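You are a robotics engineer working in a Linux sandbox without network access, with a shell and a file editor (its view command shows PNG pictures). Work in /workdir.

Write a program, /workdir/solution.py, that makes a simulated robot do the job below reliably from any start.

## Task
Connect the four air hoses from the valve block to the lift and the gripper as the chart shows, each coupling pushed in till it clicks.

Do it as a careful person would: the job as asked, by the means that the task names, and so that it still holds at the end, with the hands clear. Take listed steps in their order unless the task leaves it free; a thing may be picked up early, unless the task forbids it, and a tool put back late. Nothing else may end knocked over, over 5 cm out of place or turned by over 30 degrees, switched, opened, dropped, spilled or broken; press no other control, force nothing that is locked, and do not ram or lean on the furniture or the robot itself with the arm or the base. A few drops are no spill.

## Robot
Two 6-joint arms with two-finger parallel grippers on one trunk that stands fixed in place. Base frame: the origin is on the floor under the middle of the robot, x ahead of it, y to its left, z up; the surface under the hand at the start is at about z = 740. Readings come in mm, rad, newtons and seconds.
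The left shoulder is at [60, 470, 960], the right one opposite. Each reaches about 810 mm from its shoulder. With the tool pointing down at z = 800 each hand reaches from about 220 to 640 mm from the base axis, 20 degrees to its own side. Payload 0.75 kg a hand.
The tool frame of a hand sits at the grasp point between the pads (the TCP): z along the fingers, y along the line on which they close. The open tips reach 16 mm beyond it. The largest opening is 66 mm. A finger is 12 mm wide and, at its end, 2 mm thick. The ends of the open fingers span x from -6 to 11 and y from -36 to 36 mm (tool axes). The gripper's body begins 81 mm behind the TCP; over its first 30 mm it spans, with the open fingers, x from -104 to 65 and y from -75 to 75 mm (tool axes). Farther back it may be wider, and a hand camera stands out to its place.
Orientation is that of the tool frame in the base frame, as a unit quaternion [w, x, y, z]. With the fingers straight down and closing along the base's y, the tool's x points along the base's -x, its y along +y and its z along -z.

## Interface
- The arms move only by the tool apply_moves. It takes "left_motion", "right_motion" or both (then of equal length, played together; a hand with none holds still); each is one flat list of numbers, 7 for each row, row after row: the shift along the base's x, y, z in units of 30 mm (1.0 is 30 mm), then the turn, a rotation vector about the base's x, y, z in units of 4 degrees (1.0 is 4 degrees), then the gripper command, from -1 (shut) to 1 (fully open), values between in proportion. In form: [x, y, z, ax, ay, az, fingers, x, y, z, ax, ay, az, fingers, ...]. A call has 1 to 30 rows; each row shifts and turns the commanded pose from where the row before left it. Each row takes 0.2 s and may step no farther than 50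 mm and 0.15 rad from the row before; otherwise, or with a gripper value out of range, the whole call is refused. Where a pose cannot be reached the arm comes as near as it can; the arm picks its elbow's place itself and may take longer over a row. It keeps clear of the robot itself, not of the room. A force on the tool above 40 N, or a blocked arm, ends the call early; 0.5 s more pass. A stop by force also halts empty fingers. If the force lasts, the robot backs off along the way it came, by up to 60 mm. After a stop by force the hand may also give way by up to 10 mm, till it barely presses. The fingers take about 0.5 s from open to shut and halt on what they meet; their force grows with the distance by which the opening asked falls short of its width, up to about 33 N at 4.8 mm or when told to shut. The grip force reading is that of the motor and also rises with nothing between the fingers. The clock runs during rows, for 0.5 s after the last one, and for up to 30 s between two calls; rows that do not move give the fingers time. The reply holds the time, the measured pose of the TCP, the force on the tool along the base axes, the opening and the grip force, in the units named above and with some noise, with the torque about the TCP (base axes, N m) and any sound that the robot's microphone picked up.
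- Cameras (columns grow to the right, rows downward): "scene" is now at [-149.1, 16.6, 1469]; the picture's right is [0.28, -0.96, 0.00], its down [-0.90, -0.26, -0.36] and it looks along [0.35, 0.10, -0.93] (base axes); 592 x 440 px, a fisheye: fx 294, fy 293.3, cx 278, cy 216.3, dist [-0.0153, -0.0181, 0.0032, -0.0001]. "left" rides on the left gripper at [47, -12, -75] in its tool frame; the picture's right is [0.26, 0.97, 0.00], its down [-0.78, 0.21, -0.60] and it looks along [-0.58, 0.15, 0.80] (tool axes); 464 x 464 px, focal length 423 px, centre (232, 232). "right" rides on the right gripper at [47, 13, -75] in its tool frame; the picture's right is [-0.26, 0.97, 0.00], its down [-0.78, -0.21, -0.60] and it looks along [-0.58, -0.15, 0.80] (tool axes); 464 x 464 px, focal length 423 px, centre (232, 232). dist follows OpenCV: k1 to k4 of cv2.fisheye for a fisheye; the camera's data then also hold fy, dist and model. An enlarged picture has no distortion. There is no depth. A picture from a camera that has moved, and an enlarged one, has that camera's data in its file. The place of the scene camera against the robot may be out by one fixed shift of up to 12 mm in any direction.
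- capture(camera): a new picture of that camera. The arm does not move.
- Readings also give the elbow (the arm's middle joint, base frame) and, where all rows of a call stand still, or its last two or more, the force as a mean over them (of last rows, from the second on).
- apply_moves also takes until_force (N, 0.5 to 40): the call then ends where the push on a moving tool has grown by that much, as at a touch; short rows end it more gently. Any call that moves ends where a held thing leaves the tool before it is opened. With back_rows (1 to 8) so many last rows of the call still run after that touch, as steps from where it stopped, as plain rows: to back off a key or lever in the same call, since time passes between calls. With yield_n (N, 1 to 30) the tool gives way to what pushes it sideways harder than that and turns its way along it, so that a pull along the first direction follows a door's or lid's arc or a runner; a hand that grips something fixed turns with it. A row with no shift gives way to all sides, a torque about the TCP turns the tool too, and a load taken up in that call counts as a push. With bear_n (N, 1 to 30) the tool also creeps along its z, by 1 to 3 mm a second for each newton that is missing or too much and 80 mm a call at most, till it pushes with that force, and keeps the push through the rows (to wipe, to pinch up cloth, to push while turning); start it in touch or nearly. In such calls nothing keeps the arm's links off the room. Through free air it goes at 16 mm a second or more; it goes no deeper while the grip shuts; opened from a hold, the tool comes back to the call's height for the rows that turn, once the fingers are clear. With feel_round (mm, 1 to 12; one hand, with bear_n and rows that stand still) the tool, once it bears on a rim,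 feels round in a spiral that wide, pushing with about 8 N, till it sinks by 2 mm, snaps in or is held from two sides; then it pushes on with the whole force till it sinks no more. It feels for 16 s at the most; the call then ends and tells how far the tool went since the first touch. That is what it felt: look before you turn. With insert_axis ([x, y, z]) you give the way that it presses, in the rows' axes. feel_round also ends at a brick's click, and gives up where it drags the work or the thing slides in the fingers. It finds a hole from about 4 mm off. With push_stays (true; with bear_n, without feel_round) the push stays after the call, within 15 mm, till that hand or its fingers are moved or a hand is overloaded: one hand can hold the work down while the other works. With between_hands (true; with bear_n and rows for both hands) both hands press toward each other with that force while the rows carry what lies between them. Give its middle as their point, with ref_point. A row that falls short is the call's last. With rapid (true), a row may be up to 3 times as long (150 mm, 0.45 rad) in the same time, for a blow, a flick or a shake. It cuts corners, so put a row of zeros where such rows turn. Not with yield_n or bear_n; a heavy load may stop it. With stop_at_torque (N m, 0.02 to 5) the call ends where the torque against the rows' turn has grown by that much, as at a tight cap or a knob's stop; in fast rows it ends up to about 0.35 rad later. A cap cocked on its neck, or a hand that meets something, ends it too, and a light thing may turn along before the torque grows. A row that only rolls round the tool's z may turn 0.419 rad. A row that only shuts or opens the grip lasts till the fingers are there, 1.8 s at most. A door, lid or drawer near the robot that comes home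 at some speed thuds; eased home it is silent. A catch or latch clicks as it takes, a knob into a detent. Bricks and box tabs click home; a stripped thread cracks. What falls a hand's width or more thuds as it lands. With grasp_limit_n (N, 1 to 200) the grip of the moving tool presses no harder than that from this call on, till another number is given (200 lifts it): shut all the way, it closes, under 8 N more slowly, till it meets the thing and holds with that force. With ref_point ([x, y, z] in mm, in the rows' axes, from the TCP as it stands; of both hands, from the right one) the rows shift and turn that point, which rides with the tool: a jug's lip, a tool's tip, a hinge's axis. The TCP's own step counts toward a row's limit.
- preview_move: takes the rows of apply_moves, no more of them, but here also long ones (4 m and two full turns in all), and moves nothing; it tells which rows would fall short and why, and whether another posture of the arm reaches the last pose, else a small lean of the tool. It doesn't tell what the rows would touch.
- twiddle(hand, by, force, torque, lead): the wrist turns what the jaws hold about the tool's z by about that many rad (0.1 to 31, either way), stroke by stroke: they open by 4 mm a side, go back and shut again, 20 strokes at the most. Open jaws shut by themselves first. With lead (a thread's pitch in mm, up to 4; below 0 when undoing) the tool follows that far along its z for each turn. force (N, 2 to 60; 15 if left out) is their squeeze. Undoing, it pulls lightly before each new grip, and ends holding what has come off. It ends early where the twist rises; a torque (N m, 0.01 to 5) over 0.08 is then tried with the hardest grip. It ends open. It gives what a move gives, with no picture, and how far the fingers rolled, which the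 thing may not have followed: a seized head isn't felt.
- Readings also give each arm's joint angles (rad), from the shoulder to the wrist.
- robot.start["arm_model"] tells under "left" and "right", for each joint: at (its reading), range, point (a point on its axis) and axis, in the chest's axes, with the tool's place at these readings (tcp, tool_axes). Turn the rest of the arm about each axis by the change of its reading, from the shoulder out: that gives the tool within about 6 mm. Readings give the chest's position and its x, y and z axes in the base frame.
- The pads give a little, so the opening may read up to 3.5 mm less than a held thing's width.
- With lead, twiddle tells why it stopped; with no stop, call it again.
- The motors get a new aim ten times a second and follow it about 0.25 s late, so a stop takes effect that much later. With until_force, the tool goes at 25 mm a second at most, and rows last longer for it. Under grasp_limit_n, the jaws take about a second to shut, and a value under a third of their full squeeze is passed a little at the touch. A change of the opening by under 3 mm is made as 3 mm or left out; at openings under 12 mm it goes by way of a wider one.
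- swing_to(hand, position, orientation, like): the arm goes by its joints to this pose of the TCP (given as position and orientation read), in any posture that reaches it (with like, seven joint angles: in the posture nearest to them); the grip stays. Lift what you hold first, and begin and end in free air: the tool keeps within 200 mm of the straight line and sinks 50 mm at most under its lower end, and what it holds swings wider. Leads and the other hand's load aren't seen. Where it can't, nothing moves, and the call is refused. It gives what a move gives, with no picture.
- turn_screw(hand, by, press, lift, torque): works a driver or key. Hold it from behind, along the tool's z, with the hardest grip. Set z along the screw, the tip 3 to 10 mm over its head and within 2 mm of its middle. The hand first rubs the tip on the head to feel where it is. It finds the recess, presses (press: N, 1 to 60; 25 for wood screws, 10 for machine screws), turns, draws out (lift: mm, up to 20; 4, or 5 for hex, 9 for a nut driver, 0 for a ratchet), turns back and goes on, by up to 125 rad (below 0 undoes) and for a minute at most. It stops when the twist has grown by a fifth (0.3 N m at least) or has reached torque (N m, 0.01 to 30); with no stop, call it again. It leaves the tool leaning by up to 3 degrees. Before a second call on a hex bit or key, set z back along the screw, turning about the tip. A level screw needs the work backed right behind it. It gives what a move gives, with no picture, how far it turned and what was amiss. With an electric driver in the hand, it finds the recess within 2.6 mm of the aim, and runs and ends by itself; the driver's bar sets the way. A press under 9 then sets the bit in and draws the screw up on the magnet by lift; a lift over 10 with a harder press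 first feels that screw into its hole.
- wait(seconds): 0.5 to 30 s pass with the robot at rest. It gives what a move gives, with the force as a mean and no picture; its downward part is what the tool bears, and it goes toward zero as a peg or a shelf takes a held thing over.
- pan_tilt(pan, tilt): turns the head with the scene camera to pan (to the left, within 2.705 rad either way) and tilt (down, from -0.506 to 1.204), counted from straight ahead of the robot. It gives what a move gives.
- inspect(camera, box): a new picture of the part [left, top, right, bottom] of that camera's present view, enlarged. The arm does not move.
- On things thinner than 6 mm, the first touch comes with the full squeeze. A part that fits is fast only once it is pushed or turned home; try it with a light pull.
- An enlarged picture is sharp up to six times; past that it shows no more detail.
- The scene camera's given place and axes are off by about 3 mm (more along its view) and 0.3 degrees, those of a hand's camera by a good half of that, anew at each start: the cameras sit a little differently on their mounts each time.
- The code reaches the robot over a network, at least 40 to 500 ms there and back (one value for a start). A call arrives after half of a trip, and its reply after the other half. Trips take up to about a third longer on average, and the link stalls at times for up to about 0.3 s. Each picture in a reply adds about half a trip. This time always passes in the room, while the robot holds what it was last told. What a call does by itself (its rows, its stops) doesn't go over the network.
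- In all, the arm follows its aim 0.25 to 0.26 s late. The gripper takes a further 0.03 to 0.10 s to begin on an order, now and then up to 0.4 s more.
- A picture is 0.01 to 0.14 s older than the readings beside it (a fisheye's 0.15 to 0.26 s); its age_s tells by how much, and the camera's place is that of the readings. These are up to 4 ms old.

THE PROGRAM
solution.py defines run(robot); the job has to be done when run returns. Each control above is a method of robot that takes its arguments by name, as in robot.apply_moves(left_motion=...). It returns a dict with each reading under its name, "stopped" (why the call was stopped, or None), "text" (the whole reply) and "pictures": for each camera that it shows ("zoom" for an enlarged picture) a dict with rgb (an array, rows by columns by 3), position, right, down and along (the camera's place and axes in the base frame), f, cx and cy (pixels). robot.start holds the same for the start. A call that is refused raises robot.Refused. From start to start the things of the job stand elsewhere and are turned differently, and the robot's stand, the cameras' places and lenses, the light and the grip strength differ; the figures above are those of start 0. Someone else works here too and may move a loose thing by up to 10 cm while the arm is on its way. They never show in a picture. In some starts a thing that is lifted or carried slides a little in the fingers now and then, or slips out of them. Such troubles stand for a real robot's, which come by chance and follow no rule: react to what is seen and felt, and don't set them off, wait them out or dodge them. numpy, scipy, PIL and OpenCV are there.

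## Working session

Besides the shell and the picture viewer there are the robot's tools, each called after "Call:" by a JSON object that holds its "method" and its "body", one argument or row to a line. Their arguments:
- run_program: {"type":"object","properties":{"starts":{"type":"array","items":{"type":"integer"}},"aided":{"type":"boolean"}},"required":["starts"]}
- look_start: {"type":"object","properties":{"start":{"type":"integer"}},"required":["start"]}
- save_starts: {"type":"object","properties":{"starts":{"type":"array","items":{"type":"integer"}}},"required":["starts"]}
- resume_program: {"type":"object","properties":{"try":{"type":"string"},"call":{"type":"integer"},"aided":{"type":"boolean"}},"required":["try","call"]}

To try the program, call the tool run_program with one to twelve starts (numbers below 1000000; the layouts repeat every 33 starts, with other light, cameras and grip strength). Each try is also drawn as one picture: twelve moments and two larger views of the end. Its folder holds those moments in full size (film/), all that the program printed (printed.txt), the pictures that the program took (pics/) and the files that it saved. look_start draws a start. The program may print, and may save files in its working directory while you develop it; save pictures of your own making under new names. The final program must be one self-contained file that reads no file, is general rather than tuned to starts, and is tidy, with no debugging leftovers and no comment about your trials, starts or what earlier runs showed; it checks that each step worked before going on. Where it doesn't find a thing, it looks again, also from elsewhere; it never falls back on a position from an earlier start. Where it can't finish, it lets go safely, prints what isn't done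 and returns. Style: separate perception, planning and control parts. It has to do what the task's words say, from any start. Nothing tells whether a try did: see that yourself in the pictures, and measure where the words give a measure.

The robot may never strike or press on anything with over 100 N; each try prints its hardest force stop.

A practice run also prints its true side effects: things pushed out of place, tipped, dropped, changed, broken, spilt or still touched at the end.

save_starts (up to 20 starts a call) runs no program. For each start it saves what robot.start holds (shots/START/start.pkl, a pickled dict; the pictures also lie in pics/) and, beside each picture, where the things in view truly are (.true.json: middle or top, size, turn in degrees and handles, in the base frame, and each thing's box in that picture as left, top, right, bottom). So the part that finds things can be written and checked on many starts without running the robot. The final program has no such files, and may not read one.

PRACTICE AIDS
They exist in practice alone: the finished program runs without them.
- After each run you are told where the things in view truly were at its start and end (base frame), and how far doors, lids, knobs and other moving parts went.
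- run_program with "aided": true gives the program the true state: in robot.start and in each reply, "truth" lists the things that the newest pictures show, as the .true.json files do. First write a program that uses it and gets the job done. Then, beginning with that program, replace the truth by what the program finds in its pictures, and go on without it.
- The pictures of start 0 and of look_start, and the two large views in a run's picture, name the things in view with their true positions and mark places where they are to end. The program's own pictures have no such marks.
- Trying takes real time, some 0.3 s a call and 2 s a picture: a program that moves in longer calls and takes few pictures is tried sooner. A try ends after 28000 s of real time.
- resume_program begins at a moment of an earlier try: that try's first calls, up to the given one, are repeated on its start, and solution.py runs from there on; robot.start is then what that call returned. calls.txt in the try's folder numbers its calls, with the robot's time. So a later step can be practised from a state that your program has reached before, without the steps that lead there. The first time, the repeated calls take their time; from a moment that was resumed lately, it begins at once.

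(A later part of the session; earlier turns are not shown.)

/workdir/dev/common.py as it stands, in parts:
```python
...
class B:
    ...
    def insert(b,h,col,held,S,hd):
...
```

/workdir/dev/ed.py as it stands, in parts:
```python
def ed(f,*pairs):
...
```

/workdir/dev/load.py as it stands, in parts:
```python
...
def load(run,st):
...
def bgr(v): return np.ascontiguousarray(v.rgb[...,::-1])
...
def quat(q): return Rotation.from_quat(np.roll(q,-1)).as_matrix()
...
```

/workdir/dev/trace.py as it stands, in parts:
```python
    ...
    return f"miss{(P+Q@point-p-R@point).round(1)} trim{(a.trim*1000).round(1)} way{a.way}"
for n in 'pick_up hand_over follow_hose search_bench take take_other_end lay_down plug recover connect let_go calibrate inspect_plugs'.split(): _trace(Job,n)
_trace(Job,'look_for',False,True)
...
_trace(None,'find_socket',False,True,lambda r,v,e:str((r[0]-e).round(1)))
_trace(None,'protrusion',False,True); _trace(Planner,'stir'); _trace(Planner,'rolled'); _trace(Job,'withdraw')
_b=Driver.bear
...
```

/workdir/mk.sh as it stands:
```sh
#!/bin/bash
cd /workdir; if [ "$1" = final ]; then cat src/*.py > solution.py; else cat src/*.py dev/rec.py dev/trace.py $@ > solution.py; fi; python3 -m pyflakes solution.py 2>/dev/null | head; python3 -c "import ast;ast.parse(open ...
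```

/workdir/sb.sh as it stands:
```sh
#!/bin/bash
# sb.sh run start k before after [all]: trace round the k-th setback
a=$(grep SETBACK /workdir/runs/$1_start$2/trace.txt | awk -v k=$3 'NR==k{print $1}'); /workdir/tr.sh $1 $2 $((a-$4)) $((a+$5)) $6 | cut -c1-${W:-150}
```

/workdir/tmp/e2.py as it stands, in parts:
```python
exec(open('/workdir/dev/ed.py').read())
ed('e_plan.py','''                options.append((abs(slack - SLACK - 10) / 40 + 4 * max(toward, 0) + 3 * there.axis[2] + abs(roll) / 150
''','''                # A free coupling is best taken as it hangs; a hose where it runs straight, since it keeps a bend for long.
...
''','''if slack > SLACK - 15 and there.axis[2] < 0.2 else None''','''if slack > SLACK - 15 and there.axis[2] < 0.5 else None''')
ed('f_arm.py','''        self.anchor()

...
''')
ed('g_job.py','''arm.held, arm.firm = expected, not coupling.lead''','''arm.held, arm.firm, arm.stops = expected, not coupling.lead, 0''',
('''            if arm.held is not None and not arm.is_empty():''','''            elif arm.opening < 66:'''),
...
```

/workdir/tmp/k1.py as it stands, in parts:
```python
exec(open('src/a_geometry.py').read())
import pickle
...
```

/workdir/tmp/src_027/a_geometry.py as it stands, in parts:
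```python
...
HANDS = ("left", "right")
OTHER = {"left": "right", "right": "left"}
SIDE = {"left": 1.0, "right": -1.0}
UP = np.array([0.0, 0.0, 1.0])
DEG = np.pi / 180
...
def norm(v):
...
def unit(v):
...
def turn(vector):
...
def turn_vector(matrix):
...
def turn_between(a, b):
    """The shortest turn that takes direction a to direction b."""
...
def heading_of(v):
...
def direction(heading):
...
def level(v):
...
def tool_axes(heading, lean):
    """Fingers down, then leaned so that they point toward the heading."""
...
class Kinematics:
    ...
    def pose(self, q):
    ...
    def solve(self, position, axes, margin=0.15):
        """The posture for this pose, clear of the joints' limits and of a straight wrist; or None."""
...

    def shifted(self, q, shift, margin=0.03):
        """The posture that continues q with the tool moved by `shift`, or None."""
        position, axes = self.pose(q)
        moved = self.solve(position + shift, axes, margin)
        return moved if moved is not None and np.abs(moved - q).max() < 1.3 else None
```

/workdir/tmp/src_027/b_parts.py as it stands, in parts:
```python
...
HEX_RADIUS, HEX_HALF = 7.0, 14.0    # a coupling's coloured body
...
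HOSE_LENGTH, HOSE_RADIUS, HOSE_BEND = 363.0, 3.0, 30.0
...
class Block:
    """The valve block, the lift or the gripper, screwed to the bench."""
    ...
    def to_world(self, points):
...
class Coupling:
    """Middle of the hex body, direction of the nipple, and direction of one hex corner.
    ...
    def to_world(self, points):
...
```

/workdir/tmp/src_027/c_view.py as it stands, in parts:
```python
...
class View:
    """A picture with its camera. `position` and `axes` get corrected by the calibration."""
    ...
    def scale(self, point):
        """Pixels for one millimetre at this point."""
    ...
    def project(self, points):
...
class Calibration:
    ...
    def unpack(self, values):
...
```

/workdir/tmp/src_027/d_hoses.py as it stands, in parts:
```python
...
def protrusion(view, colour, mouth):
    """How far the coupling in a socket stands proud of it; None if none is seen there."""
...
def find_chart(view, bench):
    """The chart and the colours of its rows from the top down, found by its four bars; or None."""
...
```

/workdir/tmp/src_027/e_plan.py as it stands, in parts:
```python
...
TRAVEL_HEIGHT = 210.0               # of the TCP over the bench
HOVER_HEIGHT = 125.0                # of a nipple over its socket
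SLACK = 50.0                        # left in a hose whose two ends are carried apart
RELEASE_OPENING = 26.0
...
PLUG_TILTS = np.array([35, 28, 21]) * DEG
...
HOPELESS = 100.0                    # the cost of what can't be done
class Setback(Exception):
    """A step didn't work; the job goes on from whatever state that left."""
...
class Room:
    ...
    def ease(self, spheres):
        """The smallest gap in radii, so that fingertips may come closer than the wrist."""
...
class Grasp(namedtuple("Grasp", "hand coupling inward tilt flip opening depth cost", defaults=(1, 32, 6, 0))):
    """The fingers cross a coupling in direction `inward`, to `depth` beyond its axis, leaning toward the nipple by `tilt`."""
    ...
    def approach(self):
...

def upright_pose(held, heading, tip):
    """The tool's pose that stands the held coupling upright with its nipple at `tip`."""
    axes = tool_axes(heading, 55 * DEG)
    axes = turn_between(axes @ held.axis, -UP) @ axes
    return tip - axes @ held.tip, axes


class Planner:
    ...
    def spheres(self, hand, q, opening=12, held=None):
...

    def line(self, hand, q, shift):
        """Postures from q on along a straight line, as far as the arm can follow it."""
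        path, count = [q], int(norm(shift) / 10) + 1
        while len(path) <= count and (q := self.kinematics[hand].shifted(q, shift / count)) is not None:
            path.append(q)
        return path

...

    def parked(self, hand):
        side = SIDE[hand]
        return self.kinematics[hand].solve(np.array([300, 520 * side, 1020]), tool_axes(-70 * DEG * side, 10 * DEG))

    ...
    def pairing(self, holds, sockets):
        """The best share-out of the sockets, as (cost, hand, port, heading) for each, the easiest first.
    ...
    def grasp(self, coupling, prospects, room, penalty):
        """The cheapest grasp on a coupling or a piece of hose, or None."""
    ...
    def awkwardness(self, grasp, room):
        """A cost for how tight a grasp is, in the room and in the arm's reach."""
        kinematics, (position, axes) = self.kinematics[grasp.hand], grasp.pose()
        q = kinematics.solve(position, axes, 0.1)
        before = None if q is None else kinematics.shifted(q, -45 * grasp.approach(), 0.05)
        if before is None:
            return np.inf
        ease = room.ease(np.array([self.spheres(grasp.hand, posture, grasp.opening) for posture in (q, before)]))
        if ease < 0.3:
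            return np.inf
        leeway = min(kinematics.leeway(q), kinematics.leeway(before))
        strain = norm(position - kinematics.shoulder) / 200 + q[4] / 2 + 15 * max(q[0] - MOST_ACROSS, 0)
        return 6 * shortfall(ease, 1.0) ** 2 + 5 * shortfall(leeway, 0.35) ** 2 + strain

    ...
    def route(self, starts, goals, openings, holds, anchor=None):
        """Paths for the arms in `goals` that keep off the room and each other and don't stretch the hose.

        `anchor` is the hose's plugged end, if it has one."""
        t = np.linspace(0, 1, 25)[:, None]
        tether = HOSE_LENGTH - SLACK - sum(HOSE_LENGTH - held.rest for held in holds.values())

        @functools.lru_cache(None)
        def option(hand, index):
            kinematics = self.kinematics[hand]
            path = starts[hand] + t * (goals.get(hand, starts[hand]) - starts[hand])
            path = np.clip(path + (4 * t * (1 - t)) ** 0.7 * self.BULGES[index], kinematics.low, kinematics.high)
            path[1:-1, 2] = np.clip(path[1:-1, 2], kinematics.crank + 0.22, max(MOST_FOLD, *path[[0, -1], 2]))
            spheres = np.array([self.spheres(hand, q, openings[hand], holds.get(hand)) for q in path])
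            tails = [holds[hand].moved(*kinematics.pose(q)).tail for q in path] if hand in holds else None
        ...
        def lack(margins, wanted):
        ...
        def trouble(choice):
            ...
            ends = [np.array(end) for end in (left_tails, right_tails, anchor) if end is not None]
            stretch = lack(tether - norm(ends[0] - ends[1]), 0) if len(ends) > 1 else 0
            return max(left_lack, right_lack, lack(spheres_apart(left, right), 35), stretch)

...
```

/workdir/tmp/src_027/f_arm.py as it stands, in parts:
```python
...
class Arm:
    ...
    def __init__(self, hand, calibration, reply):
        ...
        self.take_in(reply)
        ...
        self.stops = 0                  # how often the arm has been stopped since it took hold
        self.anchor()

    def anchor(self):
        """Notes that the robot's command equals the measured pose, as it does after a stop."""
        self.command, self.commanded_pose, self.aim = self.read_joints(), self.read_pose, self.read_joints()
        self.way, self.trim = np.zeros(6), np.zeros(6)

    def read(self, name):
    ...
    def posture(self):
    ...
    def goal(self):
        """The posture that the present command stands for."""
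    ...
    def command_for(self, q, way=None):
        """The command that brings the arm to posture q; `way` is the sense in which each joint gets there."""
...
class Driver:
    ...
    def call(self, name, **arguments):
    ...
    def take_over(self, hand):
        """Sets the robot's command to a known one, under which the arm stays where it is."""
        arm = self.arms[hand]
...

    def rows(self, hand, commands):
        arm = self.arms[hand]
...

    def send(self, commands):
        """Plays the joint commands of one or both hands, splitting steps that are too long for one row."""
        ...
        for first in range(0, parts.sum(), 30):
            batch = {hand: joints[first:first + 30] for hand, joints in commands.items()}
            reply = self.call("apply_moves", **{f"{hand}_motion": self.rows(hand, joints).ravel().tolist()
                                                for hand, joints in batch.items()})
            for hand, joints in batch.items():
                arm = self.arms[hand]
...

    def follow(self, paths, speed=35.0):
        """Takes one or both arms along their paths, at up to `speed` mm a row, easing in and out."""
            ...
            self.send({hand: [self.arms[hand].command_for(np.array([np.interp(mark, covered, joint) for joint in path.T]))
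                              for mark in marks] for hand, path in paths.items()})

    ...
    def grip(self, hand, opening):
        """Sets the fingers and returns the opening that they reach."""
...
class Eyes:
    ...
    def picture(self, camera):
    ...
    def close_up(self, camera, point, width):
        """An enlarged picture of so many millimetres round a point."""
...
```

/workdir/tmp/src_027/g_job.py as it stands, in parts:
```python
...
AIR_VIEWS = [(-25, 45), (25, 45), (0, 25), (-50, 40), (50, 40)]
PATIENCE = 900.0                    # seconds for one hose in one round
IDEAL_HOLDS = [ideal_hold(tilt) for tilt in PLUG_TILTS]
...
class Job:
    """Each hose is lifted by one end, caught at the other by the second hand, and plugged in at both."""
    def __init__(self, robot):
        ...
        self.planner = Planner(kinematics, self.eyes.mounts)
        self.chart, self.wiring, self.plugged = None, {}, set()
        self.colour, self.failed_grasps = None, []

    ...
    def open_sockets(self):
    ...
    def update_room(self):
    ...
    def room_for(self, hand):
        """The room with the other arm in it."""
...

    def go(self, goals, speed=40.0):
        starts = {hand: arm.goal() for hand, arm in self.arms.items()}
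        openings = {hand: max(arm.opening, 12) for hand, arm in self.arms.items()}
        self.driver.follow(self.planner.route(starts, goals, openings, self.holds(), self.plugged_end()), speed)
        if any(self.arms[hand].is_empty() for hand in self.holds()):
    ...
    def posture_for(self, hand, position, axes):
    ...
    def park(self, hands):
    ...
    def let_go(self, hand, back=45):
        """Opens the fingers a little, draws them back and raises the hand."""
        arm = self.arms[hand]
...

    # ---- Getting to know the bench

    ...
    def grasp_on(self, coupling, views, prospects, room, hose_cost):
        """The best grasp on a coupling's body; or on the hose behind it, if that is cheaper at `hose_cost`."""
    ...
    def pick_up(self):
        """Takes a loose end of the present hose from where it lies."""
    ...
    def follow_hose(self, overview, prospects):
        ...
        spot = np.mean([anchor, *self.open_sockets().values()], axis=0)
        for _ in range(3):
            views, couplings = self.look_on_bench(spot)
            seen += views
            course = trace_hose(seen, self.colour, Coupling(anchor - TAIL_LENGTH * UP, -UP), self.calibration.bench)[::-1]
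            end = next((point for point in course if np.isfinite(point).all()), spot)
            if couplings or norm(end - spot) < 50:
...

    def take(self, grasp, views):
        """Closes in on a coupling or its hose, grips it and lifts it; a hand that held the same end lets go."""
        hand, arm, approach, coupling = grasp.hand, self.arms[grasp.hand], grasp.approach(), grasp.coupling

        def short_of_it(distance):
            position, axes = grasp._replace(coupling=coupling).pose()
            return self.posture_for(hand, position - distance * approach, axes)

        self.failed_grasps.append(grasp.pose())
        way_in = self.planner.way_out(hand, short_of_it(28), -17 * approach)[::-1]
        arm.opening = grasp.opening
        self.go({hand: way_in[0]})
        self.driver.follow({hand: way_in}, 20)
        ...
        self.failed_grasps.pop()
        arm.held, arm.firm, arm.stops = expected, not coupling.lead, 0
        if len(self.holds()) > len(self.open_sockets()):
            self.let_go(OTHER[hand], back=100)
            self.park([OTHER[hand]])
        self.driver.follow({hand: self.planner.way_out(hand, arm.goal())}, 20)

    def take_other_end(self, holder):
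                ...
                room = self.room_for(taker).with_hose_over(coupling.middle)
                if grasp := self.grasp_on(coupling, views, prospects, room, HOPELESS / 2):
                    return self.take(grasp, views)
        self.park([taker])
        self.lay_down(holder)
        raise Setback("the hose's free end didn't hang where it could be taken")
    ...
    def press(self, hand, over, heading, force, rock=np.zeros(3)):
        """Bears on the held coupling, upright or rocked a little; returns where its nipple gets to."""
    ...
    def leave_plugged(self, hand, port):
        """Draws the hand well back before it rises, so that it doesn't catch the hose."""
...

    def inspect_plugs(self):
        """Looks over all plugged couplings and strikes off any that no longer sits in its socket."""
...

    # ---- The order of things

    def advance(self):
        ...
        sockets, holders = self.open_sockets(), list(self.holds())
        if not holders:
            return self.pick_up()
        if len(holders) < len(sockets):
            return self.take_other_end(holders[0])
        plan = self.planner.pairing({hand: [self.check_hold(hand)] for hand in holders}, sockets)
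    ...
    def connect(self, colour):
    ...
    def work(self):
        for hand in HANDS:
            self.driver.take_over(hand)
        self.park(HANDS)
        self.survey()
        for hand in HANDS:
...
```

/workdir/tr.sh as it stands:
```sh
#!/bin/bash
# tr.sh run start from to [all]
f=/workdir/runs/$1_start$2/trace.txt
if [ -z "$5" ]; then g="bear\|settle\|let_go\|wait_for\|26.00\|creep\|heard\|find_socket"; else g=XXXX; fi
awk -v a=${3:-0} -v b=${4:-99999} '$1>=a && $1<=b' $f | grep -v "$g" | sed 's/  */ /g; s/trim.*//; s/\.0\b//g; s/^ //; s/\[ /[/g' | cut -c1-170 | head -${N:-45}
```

```bash
cd /workdir; ls runs/023_start8/film | tr '\n' ' '; ls runs/025_start12/film | tr '\n' ' '; python3 - <<'E'
exec(open('/workdir/dev/load.py').read())
for run,st,ns,h in ((23,8,range(350,358),'right'),(25,12,range(228,235),'left'),(26,105,range(433,442),'left'),(25,104,range(201,204),'right')):
    V,log=load(run,st)
    for e in log:
        if e['n'] in ns and e['kind']!='pic':
            r=e['r']; f,t=np.array(r[h+'_contact_force']),np.array(r[h+'_ft_torque']); R=quat(r[h+'_orientation'])
            print(st,e['n'],r['time_s'],np.round(r[h+'_position']),R[:,2].round(1),f.round(),'r',(R.T@np.cross(f,t)/(f@f)*1000).round(),(R.T@unit(f)).round(1),(r['stopped'] or '')[25:60])
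E
grep -A3 "inspect_plugs" runs/023_start8/trace.txt | head -5 | cut -c1-120; W=130 N=12 ./sb.sh 025 12 1 0 60
```

```text
00_0s.png 01_48s.png 02_88s.png 03_141s.png 04_203s.png 05_290s.png 06_360s.png 07_500s.png 08_699s.png 09_876s.png 10_1028s.png 11_1174s.png 00_0s.png 01_54s.png 02_97s.png 03_164s.png 04_256s.png 05_354s.png 06_556s.png 07_727s.png 08_898s.png 09_1108s.png 10_1298s.png 11_1542s.png 8 350 855.9 [473.  -6. 819.] [ 0.7  0.3 -0.6] [-2. -5.  2.] r [-7.  5. -5.] [ 0.1 -0.6 -0.8] 
8 351 860.2 [440. -22. 943.] [ 0.7  0.3 -0.6] [ 2.  2. -8.] r [ 8.  8. -8.] [0.6 0.1 0.8] 
8 352 862.7 [450. -84. 932.] [ 0.7  0.2 -0.7] [-0.  4. -5.] r [ -5.  15. -17.] [0.1 0.8 0.6] and): the force on the tool passed 
8 353 863.8 [447. -80. 931.] [ 0.7  0.2 -0.7] [-2. -0. -4.] r [  4.   5. -15.] [0.8 0.4 0.4] 
8 354 865.8 [447. -80. 931.] [ 0.7  0.2 -0.7] [-2.  0. -3.] r [ -2.   5. -11.] [0.8 0.6 0.2] 
8 355 867.0 [447. -80. 931.] [ 0.7  0.2 -0.7] [ 2.  3. -3.] r [  5.  24. -11.] [-0.1  0.4  0.9] 
8 356 869.5 [416. -86. 964.] [ 0.7  0.2 -0.7] [ 3.  6. -2.] r [11.  4.  7.] [-0.6  0.6  0.6] 
8 357 875.5 [ 299. -524. 1020.] [ 0.   0.1 -1. ] [ 5. -1.  2.] r [-7. -1.  9.] [-0.2 -0.9 -0.3] 
12 228 458.5 [503. -75. 989.] [ 0.3 -0.9 -0.4] [-7. -4. 10.] r [-6.  5.  4.] [-0.7 -0.7 -0.2] 
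12 229 461.8 [ 471. -114.  940.] [ 0.2 -0.9 -0.3] [-2.  1.  2.] r [-18.  26.  -8.] [-0.5 -0.5 -0.7] and): the arm was blocked; the comm
12 230 462.6 [ 469. -115.  940.] [ 0.2 -0.9 -0.3] [1. 0. 1.] r [18. 69. 35.] [-0.9  0.4 -0.2] 
12 231 464.5 [ 468. -114.  959.] [ 0.2 -0.9 -0.3] [-0. -0. -4.] r [  2. -16.  -8.] [ 0.9 -0.1  0.4] 
12 232 465.4 [ 468. -114.  960.] [ 0.2 -0.9 -0.3] [ 0.  0. -4.] r [  2. -13.  -2.] [0.9 0.1 0.3] 
12 233 467.1 [ 468. -114.  961.] [ 0.2 -0.9 -0.3] [-1.  0. -3.] r [ -0. -12. -10.] [ 0.9 -0.2  0.2] 
105 433 953.2 [331. -53. 808.] [-0.3 -0.8 -0.6] [-0.  0.  0.] r [-70. -81.  64.] [-0.3 -0.5 -0.9] 
105 434 957.8 [361.  43. 937.] [-0.3 -0.8 -0.6] [ 0. -1. -4.] r [ 25. -21. -23.] [0.7 0.  0.7] 
105 435 960.0 [360. 108. 918.] [-0.3 -0.6 -0.7] [-2. -5. -7.] r [53. 31. -7.] [ 0.2 -0.   1. ] nd): the force on the tool passed i
105 436 960.8 [358. 106. 918.] [-0.3 -0.6 -0.7] [-0. -4. -4.] r [ 80.  36. -19.] [0.1 0.2 1. ] 
105 437 963.0 [351. 117. 920.] [-0.3 -0.6 -0.7] [  5. -22. -29.] r [ 47.  10. -16.] [0.2 0.4 0.9] 
105 438 963.8 [351. 117. 920.] [-0.3 -0.6 -0.7] [  6. -23. -29.] r [ 45.   9. -15.] [0.2 0.5 0.9] 
105 439 965.4 [351. 117. 921.] [-0.3 -0.6 -0.7] [  6. -22. -27.] r [ 47.  10. -16.] [0.2 0.5 0.9] 
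105 440 966.5 [344. 113. 918.] [-0.4 -0.6 -0.7] [ 3. -7. -7.] r [ 72.  51. -48.] [0.1 0.6 0.8] nd): the force on the tool passed i
105 441 967.3 [344. 110. 917.] [-0.4 -0.6 -0.7] [ 2. -4. -5.] r [ 82.  46. -56.] [0.2 0.6 0.8] 
104 201 391.7 [ 501. -188.  816.] [ 0.5  0.9 -0.2] [-4. -1.  3.] r [-5.  1.  5.] [-0.5  0.6 -0.7] 
104 202 395.9 [ 436. -251.  927.] [ 0.4  0.9 -0.2] [-1. -0.  2.] r [ 10.  21. -12.] [-0.9  0.1 -0.5] hand): the force on the tool passed
104 203 396.9 [ 437. -252.  926.] [ 0.4  0.9 -0.2] [-1.  0.  2.] r [ 16.  11. -36.] [-0.8  0.5 -0.2] 
 474 1172.1 p155 inspect_plugs 
 477 1172.1 p158    protrusion V156 yellow [487.2 -14.9 795.5] -> 0.62 
 477 1172.1 p158    protrusion V157 yellow [342.7   6.5 795.5] -> -0.97 
 477 1172.1 p158    protrusion V157 green [343.   62.5 795.5] -> -1.00 
229 461.8 p65 ! stopped in row 14 (left hand): the arm was blocked; the commanded pose is now the measured one
229 461.8 p65 SETBACK stopped in row 14 (left hand): the arm was blocked; the commanded pose is now the measured one
229 461.8 p65 recover 
234 467.1 p66 check_hold left -> C[3.8 0. 15. ][0.92 0.01 0.4 ] tilt23.6 along1 tip[28.6 0.4 25.8]
235 467.1 p67 check_hold right -> C[3.8 1.4 11.5][0.83 0. 0.55] tilt33.6 along3.1 tip[26.3 1.6 26.4]
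235 467.1 p67 plug left (valve 2) -1.11
239 476.9 p68 check_hold left -> C[3.8 -0.2 15.1][0.91 0.01 0.41] tilt24.2 along1 tip[28.4 0.1 26.2]
242 480.2 p70 check_hold left -> C[3.8 -0.2 15.1][0.91 0.01 0.41] tilt23.9 along1 tip[28.4 0.1 26.1]
245 484.9 p71 feel_begin
249 490.8 p71 feel_for_bore False
249 490.8 p71 withdraw left [528.3 -61.6 798.2] -1.11
253 496.8 p72 check_hold left -> C[3.7 -0.2 15.2][0.91 0.01 0.42] tilt25 along1.1 tip[28.1 0. 26.6]
```

```bash
cd /workdir; head -c 1200 dev/base.py; grep -l "cal.pkl" dev/*.py old/* 2>/dev/null; sed -n '409,416p' runs/027_start228/calls.txt | cut -c1-150; sed -n '264,269p' runs/027_start212/calls.txt | cut -c1-100; cat runs/02[3-7]_start*/trace.txt | awk '/inspect_plugs/{f=9} f>0&&/protrusion/{print $NF} {f--}' | sort -n | awk '{a[NR]=$1} END{for(i=1;i<=NR;i++) if(i<4||i>NR-22||i==int(NR/2)) printf "%s ",a[i]; print NR}'
```

```text
import numpy as np, cv2, pickle, time
from scipy.spatial.transform import Rotation as Rot
np.set_printoptions(precision=2, suppress=True, linewidth=200)
def unit(v): v=np.asarray(v,float); return v/np.linalg.norm(v,axis=-1,keepdims=True)
def rot(v): return cv2.Rodrigues(np.asarray(v,float))[0]
def rv(R): return Rot.from_matrix(R).as_rotvec()
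def qmat(q): return Rot.from_quat([q[1],q[2],q[3],q[0]]).as_matrix()
def tool(az,tilt):
    "az: heading of the tool's -x (deg); tilt>0: fingers point outward along heading"
    return rot([0,0,np.radians(az)])@rot([0,-np.radians(tilt),0])@np.diag([-1.,1,-1])
class Cam:
    def __init__(s,p):
        s.rgb=p.get('rgb'); s.p=np.array(p['position'],float)
        R=np.array([p['right'],p['down'],p['along']],float).T
        u,_,vt=np.linalg.svd(R); s.R=u@vt
        s.f=p['f']; s.fy=p.get('fy',p['f']); s.c=np.array([p['cx'],p['cy']]); s.k=p.get('dist') if p.get('model')=='fisheye' else None
    def proj(s,X):
        v=(np.asarray(X,float)-s.p)@s.R
        if s.k is None: return s.c+v[...,:2]/v[...,2:]*[s.f,s.fy]
        r=np.hypot(v[...,0],v[...,1]); th=np.arctan2(r,v[...,2]); k=s.k
        td=th*(1+k[0]*th**2+k[1]*th**4+k[2]*th**6+k[3]*th**8)
  dev/common.py
dev/jobat.py
dev/trace.py
old/common.py
409 957.1 s apply_moves
410 958.8 s apply_moves
411 959.2 s inspect
412 962.0 s apply_moves
413 965.8 s apply_moves
414 966.8 s swing_to
415 968.7 s apply_moves
416 969.8 s swing_to
264 537.4 s apply_moves
265 537.5 s inspect
266 537.9 s inspect
267 543.5 s apply_moves
268 547.0 s apply_moves
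269 547.8 s swing_to
-1.25 -1.24 -1.13 -0.61 None None None None None inf 0.01 0.05 0.05 0.07 0.09 0.09 0.19 0.20 0.50 0.62 0.84 0.98 1.36 1.48 3.49 3.92 327
```

```bash
cd /workdir; cat > tmp/t4.py <<'E'
exec(open('/workdir/dev/load.py').read())
for d in sorted(glob.glob('/workdir/runs/02[3-7]_start*')):
    f=0; log=None
    for l in open(d+'/trace.txt'):
        if 'inspect_plugs' in l: f=9
        if f>0 and 'protrusion' in l and l.split()[-1]!='None' and float(l.split()[-1])>0.1:
            log=log or pickle.load(open(d+'/log.pkl','rb')); n=int(l.split()[0]); col=l.split()[5]; p=np.array(re.search(r'\[(.*)\]',l)[1].split(),float)
            T=[t for e in log if n-3<=e['n']<=n and e['kind']=='pic' for t in (e['truth'] or []) if t['name']==col+' coupling' and norm(np.array(t['centre'])-p)<40]
            print(d[-12:],n,col,p,l.split()[-1],[(t['centre'],t['tilt']) for t in T[:1]])
        f-=1
E
python3 tmp/t4.py; cat dev/depths.py | head -30
```

```text
s/023_start0 371 green [487.1  29.4 797.6] inf [([502.0, 58.0, 796.0], 56)]
/023_start18 432 blue [427.  -68.2 797. ] 0.20 [([434.0, -65.0, 808.0], 2)]
s/023_start8 477 yellow [487.2 -14.9 795.5] 0.62 [([484.0, -15.0, 809.0], 1)]
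s/024_start4 593 yellow [289.8 154.9 795.1] 0.19 [([289.0, 156.0, 808.0], 0)]
s/024_start4 593 green [289.8 210.9 795.1] 0.50 [([289.0, 212.0, 808.0], 1)]
026_start105 676 yellow [337.5 104.4 795.7] 3.92 [([339.0, 107.0, 811.0], 1)]
027_start203 483 yellow [341.    3.9 797.2] 0.98 []
027_start228 451 yellow [531.8  36.4 797.3] 0.84 []
027_start228 582 yellow [531.8  36.4 797.3] 1.36 []
027_start228 582 blue [ 387.9 -162.9  797.3] 3.49 []
027_start228 626 yellow [531.8  36.4 797.3] 1.48 []
import re,sys,glob,numpy as np
arr=lambda s:np.array(s.split(),float)
for f in sorted(sum((glob.glob(f'/workdir/runs/{a}*/trace.txt') for a in sys.argv[1:]),[])):
    out=f.split('/')[-2][9:]+':'; n=0
    for l in open(f):
        l=re.sub(" +"," ",l)
        if m:=re.search(r' plug (\w+) \((\w+) (\d)\)',l): out+=' |'
        if m:=re.search(r'find_socket.*\[(.*?)\]',l): out+=f" s{np.linalg.norm(arr(m[1])):.0f}"
        if 'feel_begin' in l: n=0
        if m:=re.search(r'bear (\S+) d\[(.*?)\]',l): n+=1
        if 'feel_for_bore' in l: out+=f" {n}{l.split()[-1][0]}"; n=0
        if 'push_home' in l: out+=f"{n}{l.split()[-1][0]}"
    print(out)
```

```bash
cd /workdir; grep "protrusion.*yellow" runs/027_start203/trace.txt | cut -c1-100; python3 - <<'E'
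exec(open('/workdir/dev/load.py').read())
ims=[]
for st,p in ((203,[341,4,810]),(228,[532,36,810])):
    V,log=load(27,st); n=len(V)
    v=min((V[i] for i in range(n-3,n)),key=lambda v:norm(v.project(np.array(p))-v.size/2)); u=np.int32(v.project(np.array(p)+[0,25 if st==203 else -25,0])); r=int(50*v.scale(np.array(p)))
    ims.append(cv2.resize(bgr(v)[u[1]-r//2:u[1]+r//2,max(u[0]-r,0):u[0]+r],(600,300),interpolation=cv2.INTER_CUBIC))
cv2.imwrite('/workdir/tmp/a.png',np.hstack(ims))
E
```

```text
 338  666.5 p95    protrusion V94 yellow [340.3   4.1 798.3] -> -1.38 
 360  710.3 p99    protrusion V98 yellow [484.5 -19.3 798. ] -> -1.27 
 483  952.3 p130    protrusion V128 yellow [485.  -17.1 797.2] -> -0.07 
 483  952.3 p130    protrusion V127 yellow [341.    3.9 797.2] -> 0.98 
```

View /workdir/tmp/a.png

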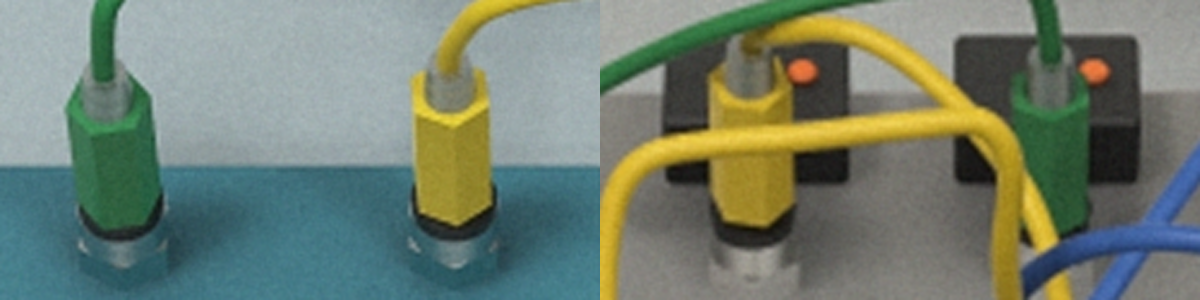

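```bash
cd /workdir; cat > tmp/e3.py <<'E'
exec(open('/workdir/dev/ed.py').read())
ed('e_plan.py',
'''HOVER_HEIGHT = ''','''CLEAR_HEIGHT = 265.0                # of the TCP over the bench; no plugged hose reaches so high
HOVER_HEIGHT = ''',
('''    def line(self, hand, q, shift):''','''    def parked'''),
'''    def line(self, hand, q, shift, swivel=np.zeros(3)):
        """Postures from q on along a straight line, as far as the arm can follow it; `swivel` turns the tool on the way."""
        path, count = [q], int(max(norm(shift) / 10, norm(swivel) / 0.08)) + 1
        while len(path) <= count and (q := self.kinematics[hand].shifted(q, shift / count, swivel / count)) is not None:
            path.append(q)
        return path

    def way_out(self, hand, q, shift=np.zeros(3), height=TRAVEL_HEIGHT):
        """Postures that first move the tool by `shift` and then straight up to this height over the bench."""
        path = self.line(hand, q, shift)
        rise = self.bench + height - self.kinematics[hand].pose(path[-1])[0][2]
        return path + self.line(hand, path[-1], max(rise, 0) * UP)[1:]

    def giving_way(self, hand, q, pull, lean):
        """Postures that slacken a hose caught on the hand and then tip the hand to this lean, as far as there is room."""
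        def free_part(path):
            return path[:1] + list(itertools.takewhile(
                lambda posture: self.room.ease(self.spheres(hand, posture, RELEASE_OPENING)) > 0.6, path[1:]))

        ahead = self.kinematics[hand].pose(q)[1][:, 2]
        path = free_part(self.line(hand, q, 60 * level(pull)))
        swivel = turn_vector(turn_between(ahead, tool_axes(heading_of(ahead), lean)[:, 2]))
        return path + free_part(self.line(hand, path[-1], np.zeros(3), swivel))

''',
'''kinematics.shifted(q, -45 * grasp.approach(), 0.05)''','''kinematics.shifted(q, -45 * grasp.approach(), margin=0.05)''',
'''        tether = HOSE_LENGTH - SLACK - sum(HOSE_LENGTH - held.rest for held in holds.values())
''','',
'''lack(tether - norm''','''lack(tether(holds) - norm''',
'''def upright_pose(''','''def tether(holds):
    """How far apart the ends of a hose may be carried when it is held like this."""
    return HOSE_LENGTH - SLACK - sum(HOSE_LENGTH - held.rest for held in holds.values())


def upright_pose(''')
ed('a_geometry.py','''    def shifted(self, q, shift, margin=0.03):
        """The posture that continues q with the tool moved by `shift`, or None."""''','''    def shifted(self, q, shift, swivel=np.zeros(3), margin=0.03):
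        """The posture that continues q with the tool moved by `shift` and turned by `swivel`, or None."""''',
'''self.solve(position + shift, axes, margin)''','''self.solve(position + shift, turn(swivel) @ axes, margin)''')
ed('f_arm.py','''    def send(self, commands):''','''    def send(self, commands, **options):''',
'''            reply = self.call("apply_moves", **{f"{hand}_motion": self.rows(hand, joints).ravel().tolist()
                                                for hand, joints in batch.items()})
''','''            motions = {f"{hand}_motion": self.rows(hand, joints).ravel().tolist() for hand, joints in batch.items()}
            reply = self.call("apply_moves", **motions, **options)
''',
'''    def follow(self, paths, speed=35.0):''','''    def follow(self, paths, speed, **options):''',
'''for mark in marks] for hand, path in paths.items()})''','''for mark in marks] for hand, path in paths.items()}, **options)''')
ed('g_job.py',
('''        """Opens the fingers a little''','''    # ---- Getting to know'''),
'''        """Opens the fingers a little, draws them back and raises the hand; it gives way to a hose that has caught on it."""
        arm = self.arms[hand]
        arm.held = None
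        if arm.opening == 0:
            self.driver.grip(hand, RELEASE_OPENING)
        for limit, lean in WRIGGLES:
            path = self.planner.way_out(hand, arm.goal(), -back * arm.pose()[1][:, 2], CLEAR_HEIGHT)
            with contextlib.suppress(Setback):
                return self.driver.follow({hand: path}, 18, until_force=limit)
            pull, back = unit(arm.read("contact_force")), 0
            self.driver.take_over(hand)
            self.driver.follow({hand: self.planner.giving_way(hand, arm.goal(), pull, lean * DEG)}, 12)
        raise Setback("a hose is caught on a hand")

    def spread_hands(self):
        """Holds the hose level between the hands, so that no slack loop of it falls over one of them."""
        holds, goals = self.holds(), {}
        for hand, held in holds.items():
            tail = np.array([320, SIDE[hand] * max(tether(holds) / 2 - 25, 45), self.calibration.bench + 340])
            axes = tool_axes(heading_of(tail - self.arms[hand].kinematics.shoulder), 45 * DEG)
            goals[hand] = self.posture_for(hand, tail - axes @ held.tail, axes)
        self.go(goals, 25)

''',
'''PATIENCE = ''','''# The pull (N) at which a hand that draws back gives way, in one try after another, and the lean (degrees) it then takes.
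WRIGGLES = [(12, 75), (12, 15), (14, 85), (18, 0), (25, 55), (35, 55)]
PATIENCE = ''',
'''    def take(self, grasp, views):
        """Closes in on a coupling or its hose, grips it and lifts it; a hand that held the same end lets go."""
''','''    def take(self, grasp, views):
        """Grips a coupling or its hose and lifts it; a hand that held the same end lets go."""
        hand = grasp.hand
        self.close_in(grasp, views)
        if len(self.holds()) > len(self.open_sockets()):
            self.let_go(OTHER[hand], back=100)
            self.park([OTHER[hand]])
        self.driver.follow({hand: self.planner.way_out(hand, self.arms[hand].goal())}, 20)

    def close_in(self, grasp, views):
        """Approaches a grasp, looks once more from close by, and shuts the fingers."""
''',
'''expected, not coupling.lead, 0
        if len(self.holds()) > len(self.open_sockets()):
            self.let_go(OTHER[hand], back=100)
            self.park([OTHER[hand]])
        self.driver.follow({hand: self.planner.way_out(hand, arm.goal())}, 20)
''','''expected, not coupling.lead, 0
''',
'''                if grasp := self.grasp_on(coupling, views, prospects, room, HOPELESS / 2):
                    return self.take(grasp, views)
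''','''                if grasp := self.grasp_on(coupling, views, prospects, room, HOPELESS / 2):
                    self.take(grasp, views)
                    return self.spread_hands()
''',
('''    def inspect_plugs(self):''','''    # ---- The order'''),
'''    def inspect_plugs(self, tolerance):
        """Looks over all plugged couplings and strikes off any that stands proud of its socket or is gone."""
        self.park(HANDS)
        views = {kind: self.eyes.close_up("scene", self.calibration.blocks[kind].to_world([25, 0, 30]), 230)
                 for kind in {kind for kind, _ in self.plugged}}
        for colour, ports in self.wiring.items():
            for port in self.plugged.intersection(ports):
                proud = protrusion(views[port[0]], colour, self.socket(port))
                if proud is None or proud > tolerance:
                    print(f"{colour} hose: a coupling isn't seated")
                    self.plugged.remove(port)
                    if proud is not None and proud < 6:
                        self.proud[port] = proud
        self.update_room()

    def press_again(self, port):
        """Grips a coupling that has been drawn a little way out and pushes it home; the next inspection checks it."""
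        socket = self.socket(port)
        coupling = Coupling(socket + (HEX_HALF + self.proud.pop(port)) * UP, -UP)
        _, hand, _, heading = self.planner.pairing({hand: IDEAL_HOLDS[:1] for hand in HANDS}, {port: socket})[0]
        if heading is None:
            raise Setback("no room to press on the coupling")
        try:
            self.close_in(Grasp(hand, coupling, direction(heading), PLUG_TILTS[0], opening=RELEASE_OPENING), [])
            for force in (8, 14, 18, 20, 1):
                self.press(hand, self.arms[hand].coupling().tip, heading, force)
        finally:
            self.leave_plugged(hand, port)

''',
'''        if not holders:
            return self.pick_up()
''','''        if not holders:
            port = next((port for port in sockets if port in self.proud), None)
            return self.press_again(port) if port else self.pick_up()
''',
'''        self.chart, self.wiring, self.plugged = None, {}, set()
''','''        self.chart, self.wiring, self.plugged, self.proud = None, {}, set(), {}
''',
'''        for _ in range(3):
            for colour in sorted(self.wiring, key=urgency):
                self.connect(colour)
            self.inspect_plugs()
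''','''        for tolerance in (0.8, 1.2, 2.0, 2.0):
            for colour in sorted(self.wiring, key=urgency):
                self.connect(colour)
            self.inspect_plugs(tolerance)
''')
E
python3 tmp/e3.py; sed -i "s/let_go calibrate inspect_plugs/let_go calibrate inspect_plugs press_again spread_hands/; s/_trace(Planner,'stir');/_trace(Planner,'stir'); _trace(Planner,'giving_way',True,True,lambda r,p,h,*a:str(p.kinematics[h].pose(r[0])[0].round())+str(p.kinematics[h].pose(r[-1])[0].round())+str(p.kinematics[h].pose(r[-1])[1][:,2].round(2)));/" dev/trace.py
cat > dev/resume.py <<'E'

def _job(robot,run,st,colour,plugged,call):
    WIRING=dict(yellow=[('valve',0),('lift',1)],green=[('valve',1),('lift',0)],blue=[('valve',2),('gripper',1)],red=[('valve',3),('gripper',0)])
    now=robot.start; robot.start=pickle.load(open(f'/workdir/shots/{st}/start.pkl','rb')); job=Job(robot); robot.start=now
    d=f'/workdir/runs/{run:03d}_start{st}'; kinds,x=pickle.load(open(d+'/cal.pkl','rb')); log=pickle.load(open(d+'/log.pkl','rb'))
    job.calibration.blocks={k:Block(k,[0,0,0],0) for k in kinds}; job.calibration.unpack(x)
    job.wiring=WIRING; job.colour=colour; job.plugged=set(p for c in plugged for p in (WIRING[c] if isinstance(c,str) else [c]))
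    job.driver.call('wait',seconds=0.5); job.eyes.whole['scene']=job.eyes.picture('scene')
    e=[e for e in log if e['kind']=='pic' and e['n']<=call][-1]
    import glob
    files=sorted(glob.glob(d+'/pics/*.png'),key=lambda f:int(f.split('/')[-1].split('_')[0])); pics=[e for e in log if e['kind']=='pic']
    for i,p in enumerate(pics):
        if p['tag']=='pick_up':
            v=View('scene',dict(p['pic'],rgb=np.ascontiguousarray(cv2.imread(files[i-len(pics)])[...,::-1]))); v.position,v.axes=p['pose']; job.chart=find_chart(v,job.calibration.bench)[0]; break
    for h,a in job.arms.items():
        a.anchor(); g=float(a.read('finger_gap')); a.opening=0 if g<15 else round(g)
        if h in e['held'] and g<15: a.held=Coupling(*e['held'][h]); a.firm=True
    cmd={}
    for e in log:
        if e['n']>call: break
        if e['kind']=='swing_to': cmd[e['kw']['hand']]=(np.array(e['kw']['position']),Rotation.from_quat(np.roll(e['kw']['orientation'],-1)).as_matrix())
        if e['kind']=='apply_moves':
            for h in HANDS:
                for r in np.reshape(e['kw'].get(h+'_motion',[]),(-1,7)): cmd[h]=(cmd[h][0]+30*r[:3],turn(r[3:6]*4*DEG)@cmd[h][1])
    for h,a in job.arms.items(): a.commanded_pose=cmd[h]; a.command=a.kinematics.solve(*cmd[h],-9)
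    job.update_room(); return job
E
cat > tmp/r1.py <<'E'
def _run(robot):
    job=_job(robot,27,228,'green',['red','blue','yellow'],412)
    try: job.leave_plugged('right',('valve',1))
    except Setback as s: print(s)
    job.eyes.close_up('scene',np.array([450,0,820]),400)
E
./mk.sh dev/resume.py tmp/r1.py
```

```text
(no output)
```

Call:
{"method": "save_starts", "body": {
  "starts": [228,212]
}}

```text
shots/228: start.pkl, pics/000_scene.true.json, pics/000_right.true.json, pics/000_left.true.json
shots/212: start.pkl, pics/000_scene.true.json, pics/000_right.true.json, pics/000_left.true.json
```

Call:
{"method": "resume_program", "body": {
  "try": "027_start228",
  "call": 412,
  "aided": true
}}

```text
start 228: the program ran to its end; ended at 994 s after 9 calls; force stops 0; side effects: air green hose a is still touched; picture: runs/029_start228/film.png
truly, at the start (base frame, mm): yellow hose middle [486.0, 331.0, 743.0]; yellow coupling middle [398.0, 399.0, 746.0], turned -114.0 degrees; yellow coupling middle [376.0, 352.0, 746.0], turned -114.0 degrees; green hose middle [568.0, -292.0, 743.0]; green coupling middle [490.0, -208.0, 746.0], turned -113.0 degrees; green coupling middle [470.0, -256.0, 746.0], turned -113.0 degrees; blue hose middle [478.0, 229.0, 743.0]; blue coupling middle [377.0, 277.0, 746.0], turned -102.0 degrees; blue coupling middle [366.0, 226.0, 746.0], turned -102.0 degrees; red hose middle [455.0, -399.0, 743.0]; red coupling middle [343.0, -405.0, 746.0], turned -73.0 degrees; red coupling middle [358.0, -455.0, 746.0], turned -73.0 degrees; hose chart middle [740.0, -104.0, 873.0], turned -101.0 degrees
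truly, at the end (base frame, mm): yellow hose middle [443.0, -10.0, 871.0]; yellow coupling middle [389.0, 55.0, 808.0], turned -15.0 degrees; yellow coupling middle [534.0, 35.0, 808.0], turned -157.0 degrees; green hose middle [484.0, 85.0, 897.0]; green coupling middle [401.0, 126.0, 954.0], turned -164.0 degrees; green coupling middle [534.0, -15.0, 808.0], turned 63.0 degrees; blue hose middle [439.0, -83.0, 868.0]; blue coupling middle [389.0, -164.0, 808.0], turned 32.0 degrees; blue coupling middle [534.0, -65.0, 808.0], turned -159.0 degrees; red hose middle [460.0, -128.0, 895.0]; red coupling middle [534.0, -115.0, 808.0], turned -28.0 degrees; red coupling middle [389.0, -108.0, 808.0], turned 149.0 degrees; hose chart middle [740.0, -104.0, 873.0], turned -101.0 degrees
```

```bash
cd /workdir; cut -c1-210 runs/029_start228/trace.txt; cat > dev/fl.py <<'E'
exec(open('/workdir/dev/load.py').read())
run,st,a,b=map(int,sys.argv[1:5]); hs=sys.argv[5:]
V,log=load(run,st)
for e in log:
    if a<=e['n']<=b and e['kind']!='pic':
        r=e['r']; print(e['n'],e['kind'][:5],r['time_s'],*[f"{np.round(r[h+'_position'])} F{np.round(r[h+'_contact_force'])} g{r[h+'_finger_gap']}" for h in hs],'STOP'*bool(r['stopped']))
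E
python3 dev/fl.py 29 228 0 20 right
```

```text
   2  963.4 p1 let_go  right
   3  970.0 p1    ! stopped in row 10 (right hand): the force on the tool changed by as much as was asked; the commanded pose now lies on the row's line, as far along as the tool got
   3  970.0 p1 SETBACK stopped in row 10 (right hand): the force on the tool changed by as much as was asked; the commanded pose now lies on the row's line, as far along as the tool got
   4  971.0 p1 giving_way  right  [ 0.8 -0.2 -0.5] 1.31
   4  971.0 p1    giving_way  ->  [449. -18. 875.][500. -28. 875.][ 0.96  0.07 -0.26]
   9  993.0 p2 END cpu 2 wall 71 plugged 7
1 wait 963.4 [535. -32. 813.] F[-2. -3.  0.] g25.9 
3 apply 970.0 [456. -34. 866.] F[ 1. -0. -1.] g25.7 STOP
4 swing 971.0 [456. -34. 866.] F[ 1.  1. -2.] g25.7 
5 apply 976.5 [509. -48. 865.] F[0. 1. 2.] g25.9 
6 apply 984.0 [508. -44. 995.] F[ 0.  0. -3.] g25.9 
7 apply 988.5 [ 510. -403. 1005.] F[5. 2. 0.] g25.9 
8 apply 993.0 [ 304. -515. 1023.] F[3. 0. 2.] g25.9 
```

```bash
cd /workdir; cat > tmp/e4.py <<'E'
exec(open('/workdir/dev/ed.py').read())
ed('f_arm.py',
'''        self.anchor()

''','''        self.way_back = None            # if the last move was stopped: the direction from which the hand came
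        self.anchor()

''',
'''"""Notes that the robot's command equals the measured pose, as it does after a stop."""''','''"""Notes that the robot's command is about the measured pose, as it is after a stop."""''',
'''        self.way, self.trim = np.zeros(6), np.zeros(6)
''','''        self.way, self.trim, self.adrift = np.zeros(6), np.zeros(6), True
''',
('''        """Sets the robot's command to a known one''','''    def rows('''),
'''        """After a stop, sets the robot's command to a known one, under which the arm stays where it is."""
        arm = self.arms[hand]
        if not arm.adrift:
            return
        command = arm.command_for(arm.posture(), np.zeros(6))
        position, axes = arm.kinematics.pose(command)
        with contextlib.suppress(Setback):
            reply = self.call("swing_to", hand=hand, position=position.tolist(), like=np.insert(command, 2, 0).tolist(),
                              orientation=np.roll(Rotation.from_matrix(axes).as_quat(), 1).tolist())
            arm.command, arm.commanded_pose, arm.adrift = command, (position, axes), False
            if reply["stopped"]:
                arm.anchor()

''',
('''            reply = self.call("apply_moves"''','''    def follow('''),
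'''            origins = {hand: self.arms[hand].pose()[0] for hand in batch}
            reply = self.call("apply_moves", **motions, **options)
            trouble = reply["stopped"] or "out of reach" in reply["text"] and "a pose was out of reach"
            for hand, joints in batch.items():
                arm = self.arms[hand]
                arm.command, arm.commanded_pose, arm.way_back = joints[-1], arm.kinematics.pose(joints[-1]), None
                if trouble:
                    arm.anchor()
                    arm.stops, arm.way_back = arm.stops + 1, unit(origins[hand] - arm.pose()[0])
            if trouble:
                raise Setback(trouble)

''')
ed('e_plan.py','''    def giving_way(self, hand, q, pull, lean):''','''    def giving_way(self, hand, q, pull, lean, room):''',
'''lambda posture: self.room.ease(''','''lambda posture: room.ease(''')
ed('g_job.py',
('''        for limit, lean in WRIGGLES:''','''        raise Setback("a hose is caught'''),
'''        for lean, limit in WRIGGLES:
            if arm.way_back is not None:
                pull, back = unit(arm.way_back + arm.read("contact_force") / 10), 0
                self.driver.take_over(hand)
                self.driver.follow({hand: self.planner.giving_way(hand, arm.goal(), pull, lean * DEG, self.room_for(hand))}, 12)
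            path = self.planner.way_out(hand, arm.goal(), -back * arm.pose()[1][:, 2], CLEAR_HEIGHT)
            with contextlib.suppress(Setback):
                return self.driver.follow({hand: path}, 18, until_force=limit)
''',
('''# The pull (N) at which''','''PATIENCE ='''),'''# For one try after another to get off a hose: the hand's lean (degrees), and the pull (N) at which it gives way again.
WRIGGLES = [(75, 12), (75, 12), (15, 14), (85, 18), (0, 25), (55, 35)]
''',
'''    def go(self, goals, speed=40.0):
''','''    def go(self, goals, speed=40.0):
        for hand in goals:
            self.driver.take_over(hand)
''',
'''            with contextlib.suppress(Setback):
                self.driver.take_over(hand)
''','''            self.driver.take_over(hand)
''',
'''        for hand in HANDS:
            self.driver.take_over(hand)
        self.park(HANDS)
''','''        self.park(HANDS)
''')
E
python3 tmp/e4.py
cat > tmp/r1.py <<'E'
def _run(robot):
    job=_job(robot,27,228,'green',['red','blue','yellow'],412)
    for a in job.arms.values(): a.adrift=False
    try: job.leave_plugged('right',('valve',1))
    except Setback as s: print(s)
    job.connect('green'); job.inspect_plugs(0.8)
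    for c,p in (('yellow',('valve',0)),('blue',('valve',2)),('red',('gripper',0)),('green',('valve',1))):
        job.plugged.discard(p); job.proud[p]=0.5; job.update_room(); job.connect(c)
    job.inspect_plugs(0.8)
E
./mk.sh dev/resume.py tmp/r1.py
```

```text
(no output)
```

Call:
{"method": "resume_program", "body": {
  "try": "027_start228",
  "call": 412,
  "aided": true
}}

```text
start 228: the program ran to its end; ended at 1372 s after 146 calls; force stops 0; side effects: none; picture: runs/030_start228/film.png
truly, at the start (base frame, mm): yellow hose middle [486.0, 331.0, 743.0]; yellow coupling middle [398.0, 399.0, 746.0], turned -114.0 degrees; yellow coupling middle [376.0, 352.0, 746.0], turned -114.0 degrees; green hose middle [568.0, -292.0, 743.0]; green coupling middle [490.0, -208.0, 746.0], turned -113.0 degrees; green coupling middle [470.0, -256.0, 746.0], turned -113.0 degrees; blue hose middle [478.0, 229.0, 743.0]; blue coupling middle [377.0, 277.0, 746.0], turned -102.0 degrees; blue coupling middle [366.0, 226.0, 746.0], turned -102.0 degrees; red hose middle [455.0, -399.0, 743.0]; red coupling middle [343.0, -405.0, 746.0], turned -73.0 degrees; red coupling middle [358.0, -455.0, 746.0], turned -73.0 degrees; hose chart middle [740.0, -104.0, 873.0], turned -101.0 degrees
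truly, at the end (base frame, mm): yellow hose middle [458.0, 64.0, 826.0]; yellow coupling middle [389.0, 56.0, 808.0], turned -78.0 degrees; yellow coupling middle [534.0, 35.0, 808.0], turned -158.0 degrees; green hose middle [484.0, 77.0, 823.0]; green coupling middle [389.0, 112.0, 808.0], turned 166.0 degrees; green coupling middle [534.0, -15.0, 808.0], turned 63.0 degrees; blue hose middle [434.0, -81.0, 848.0]; blue coupling middle [389.0, -164.0, 808.0], turned 32.0 degrees; blue coupling middle [534.0, -65.0, 808.0], turned -161.0 degrees; red hose middle [460.0, -137.0, 888.0]; red coupling middle [534.0, -115.0, 808.0], turned -28.0 degrees; red coupling middle [389.0, -108.0, 808.0], turned 148.0 degrees
yellow hose: a coupling isn't seated
```

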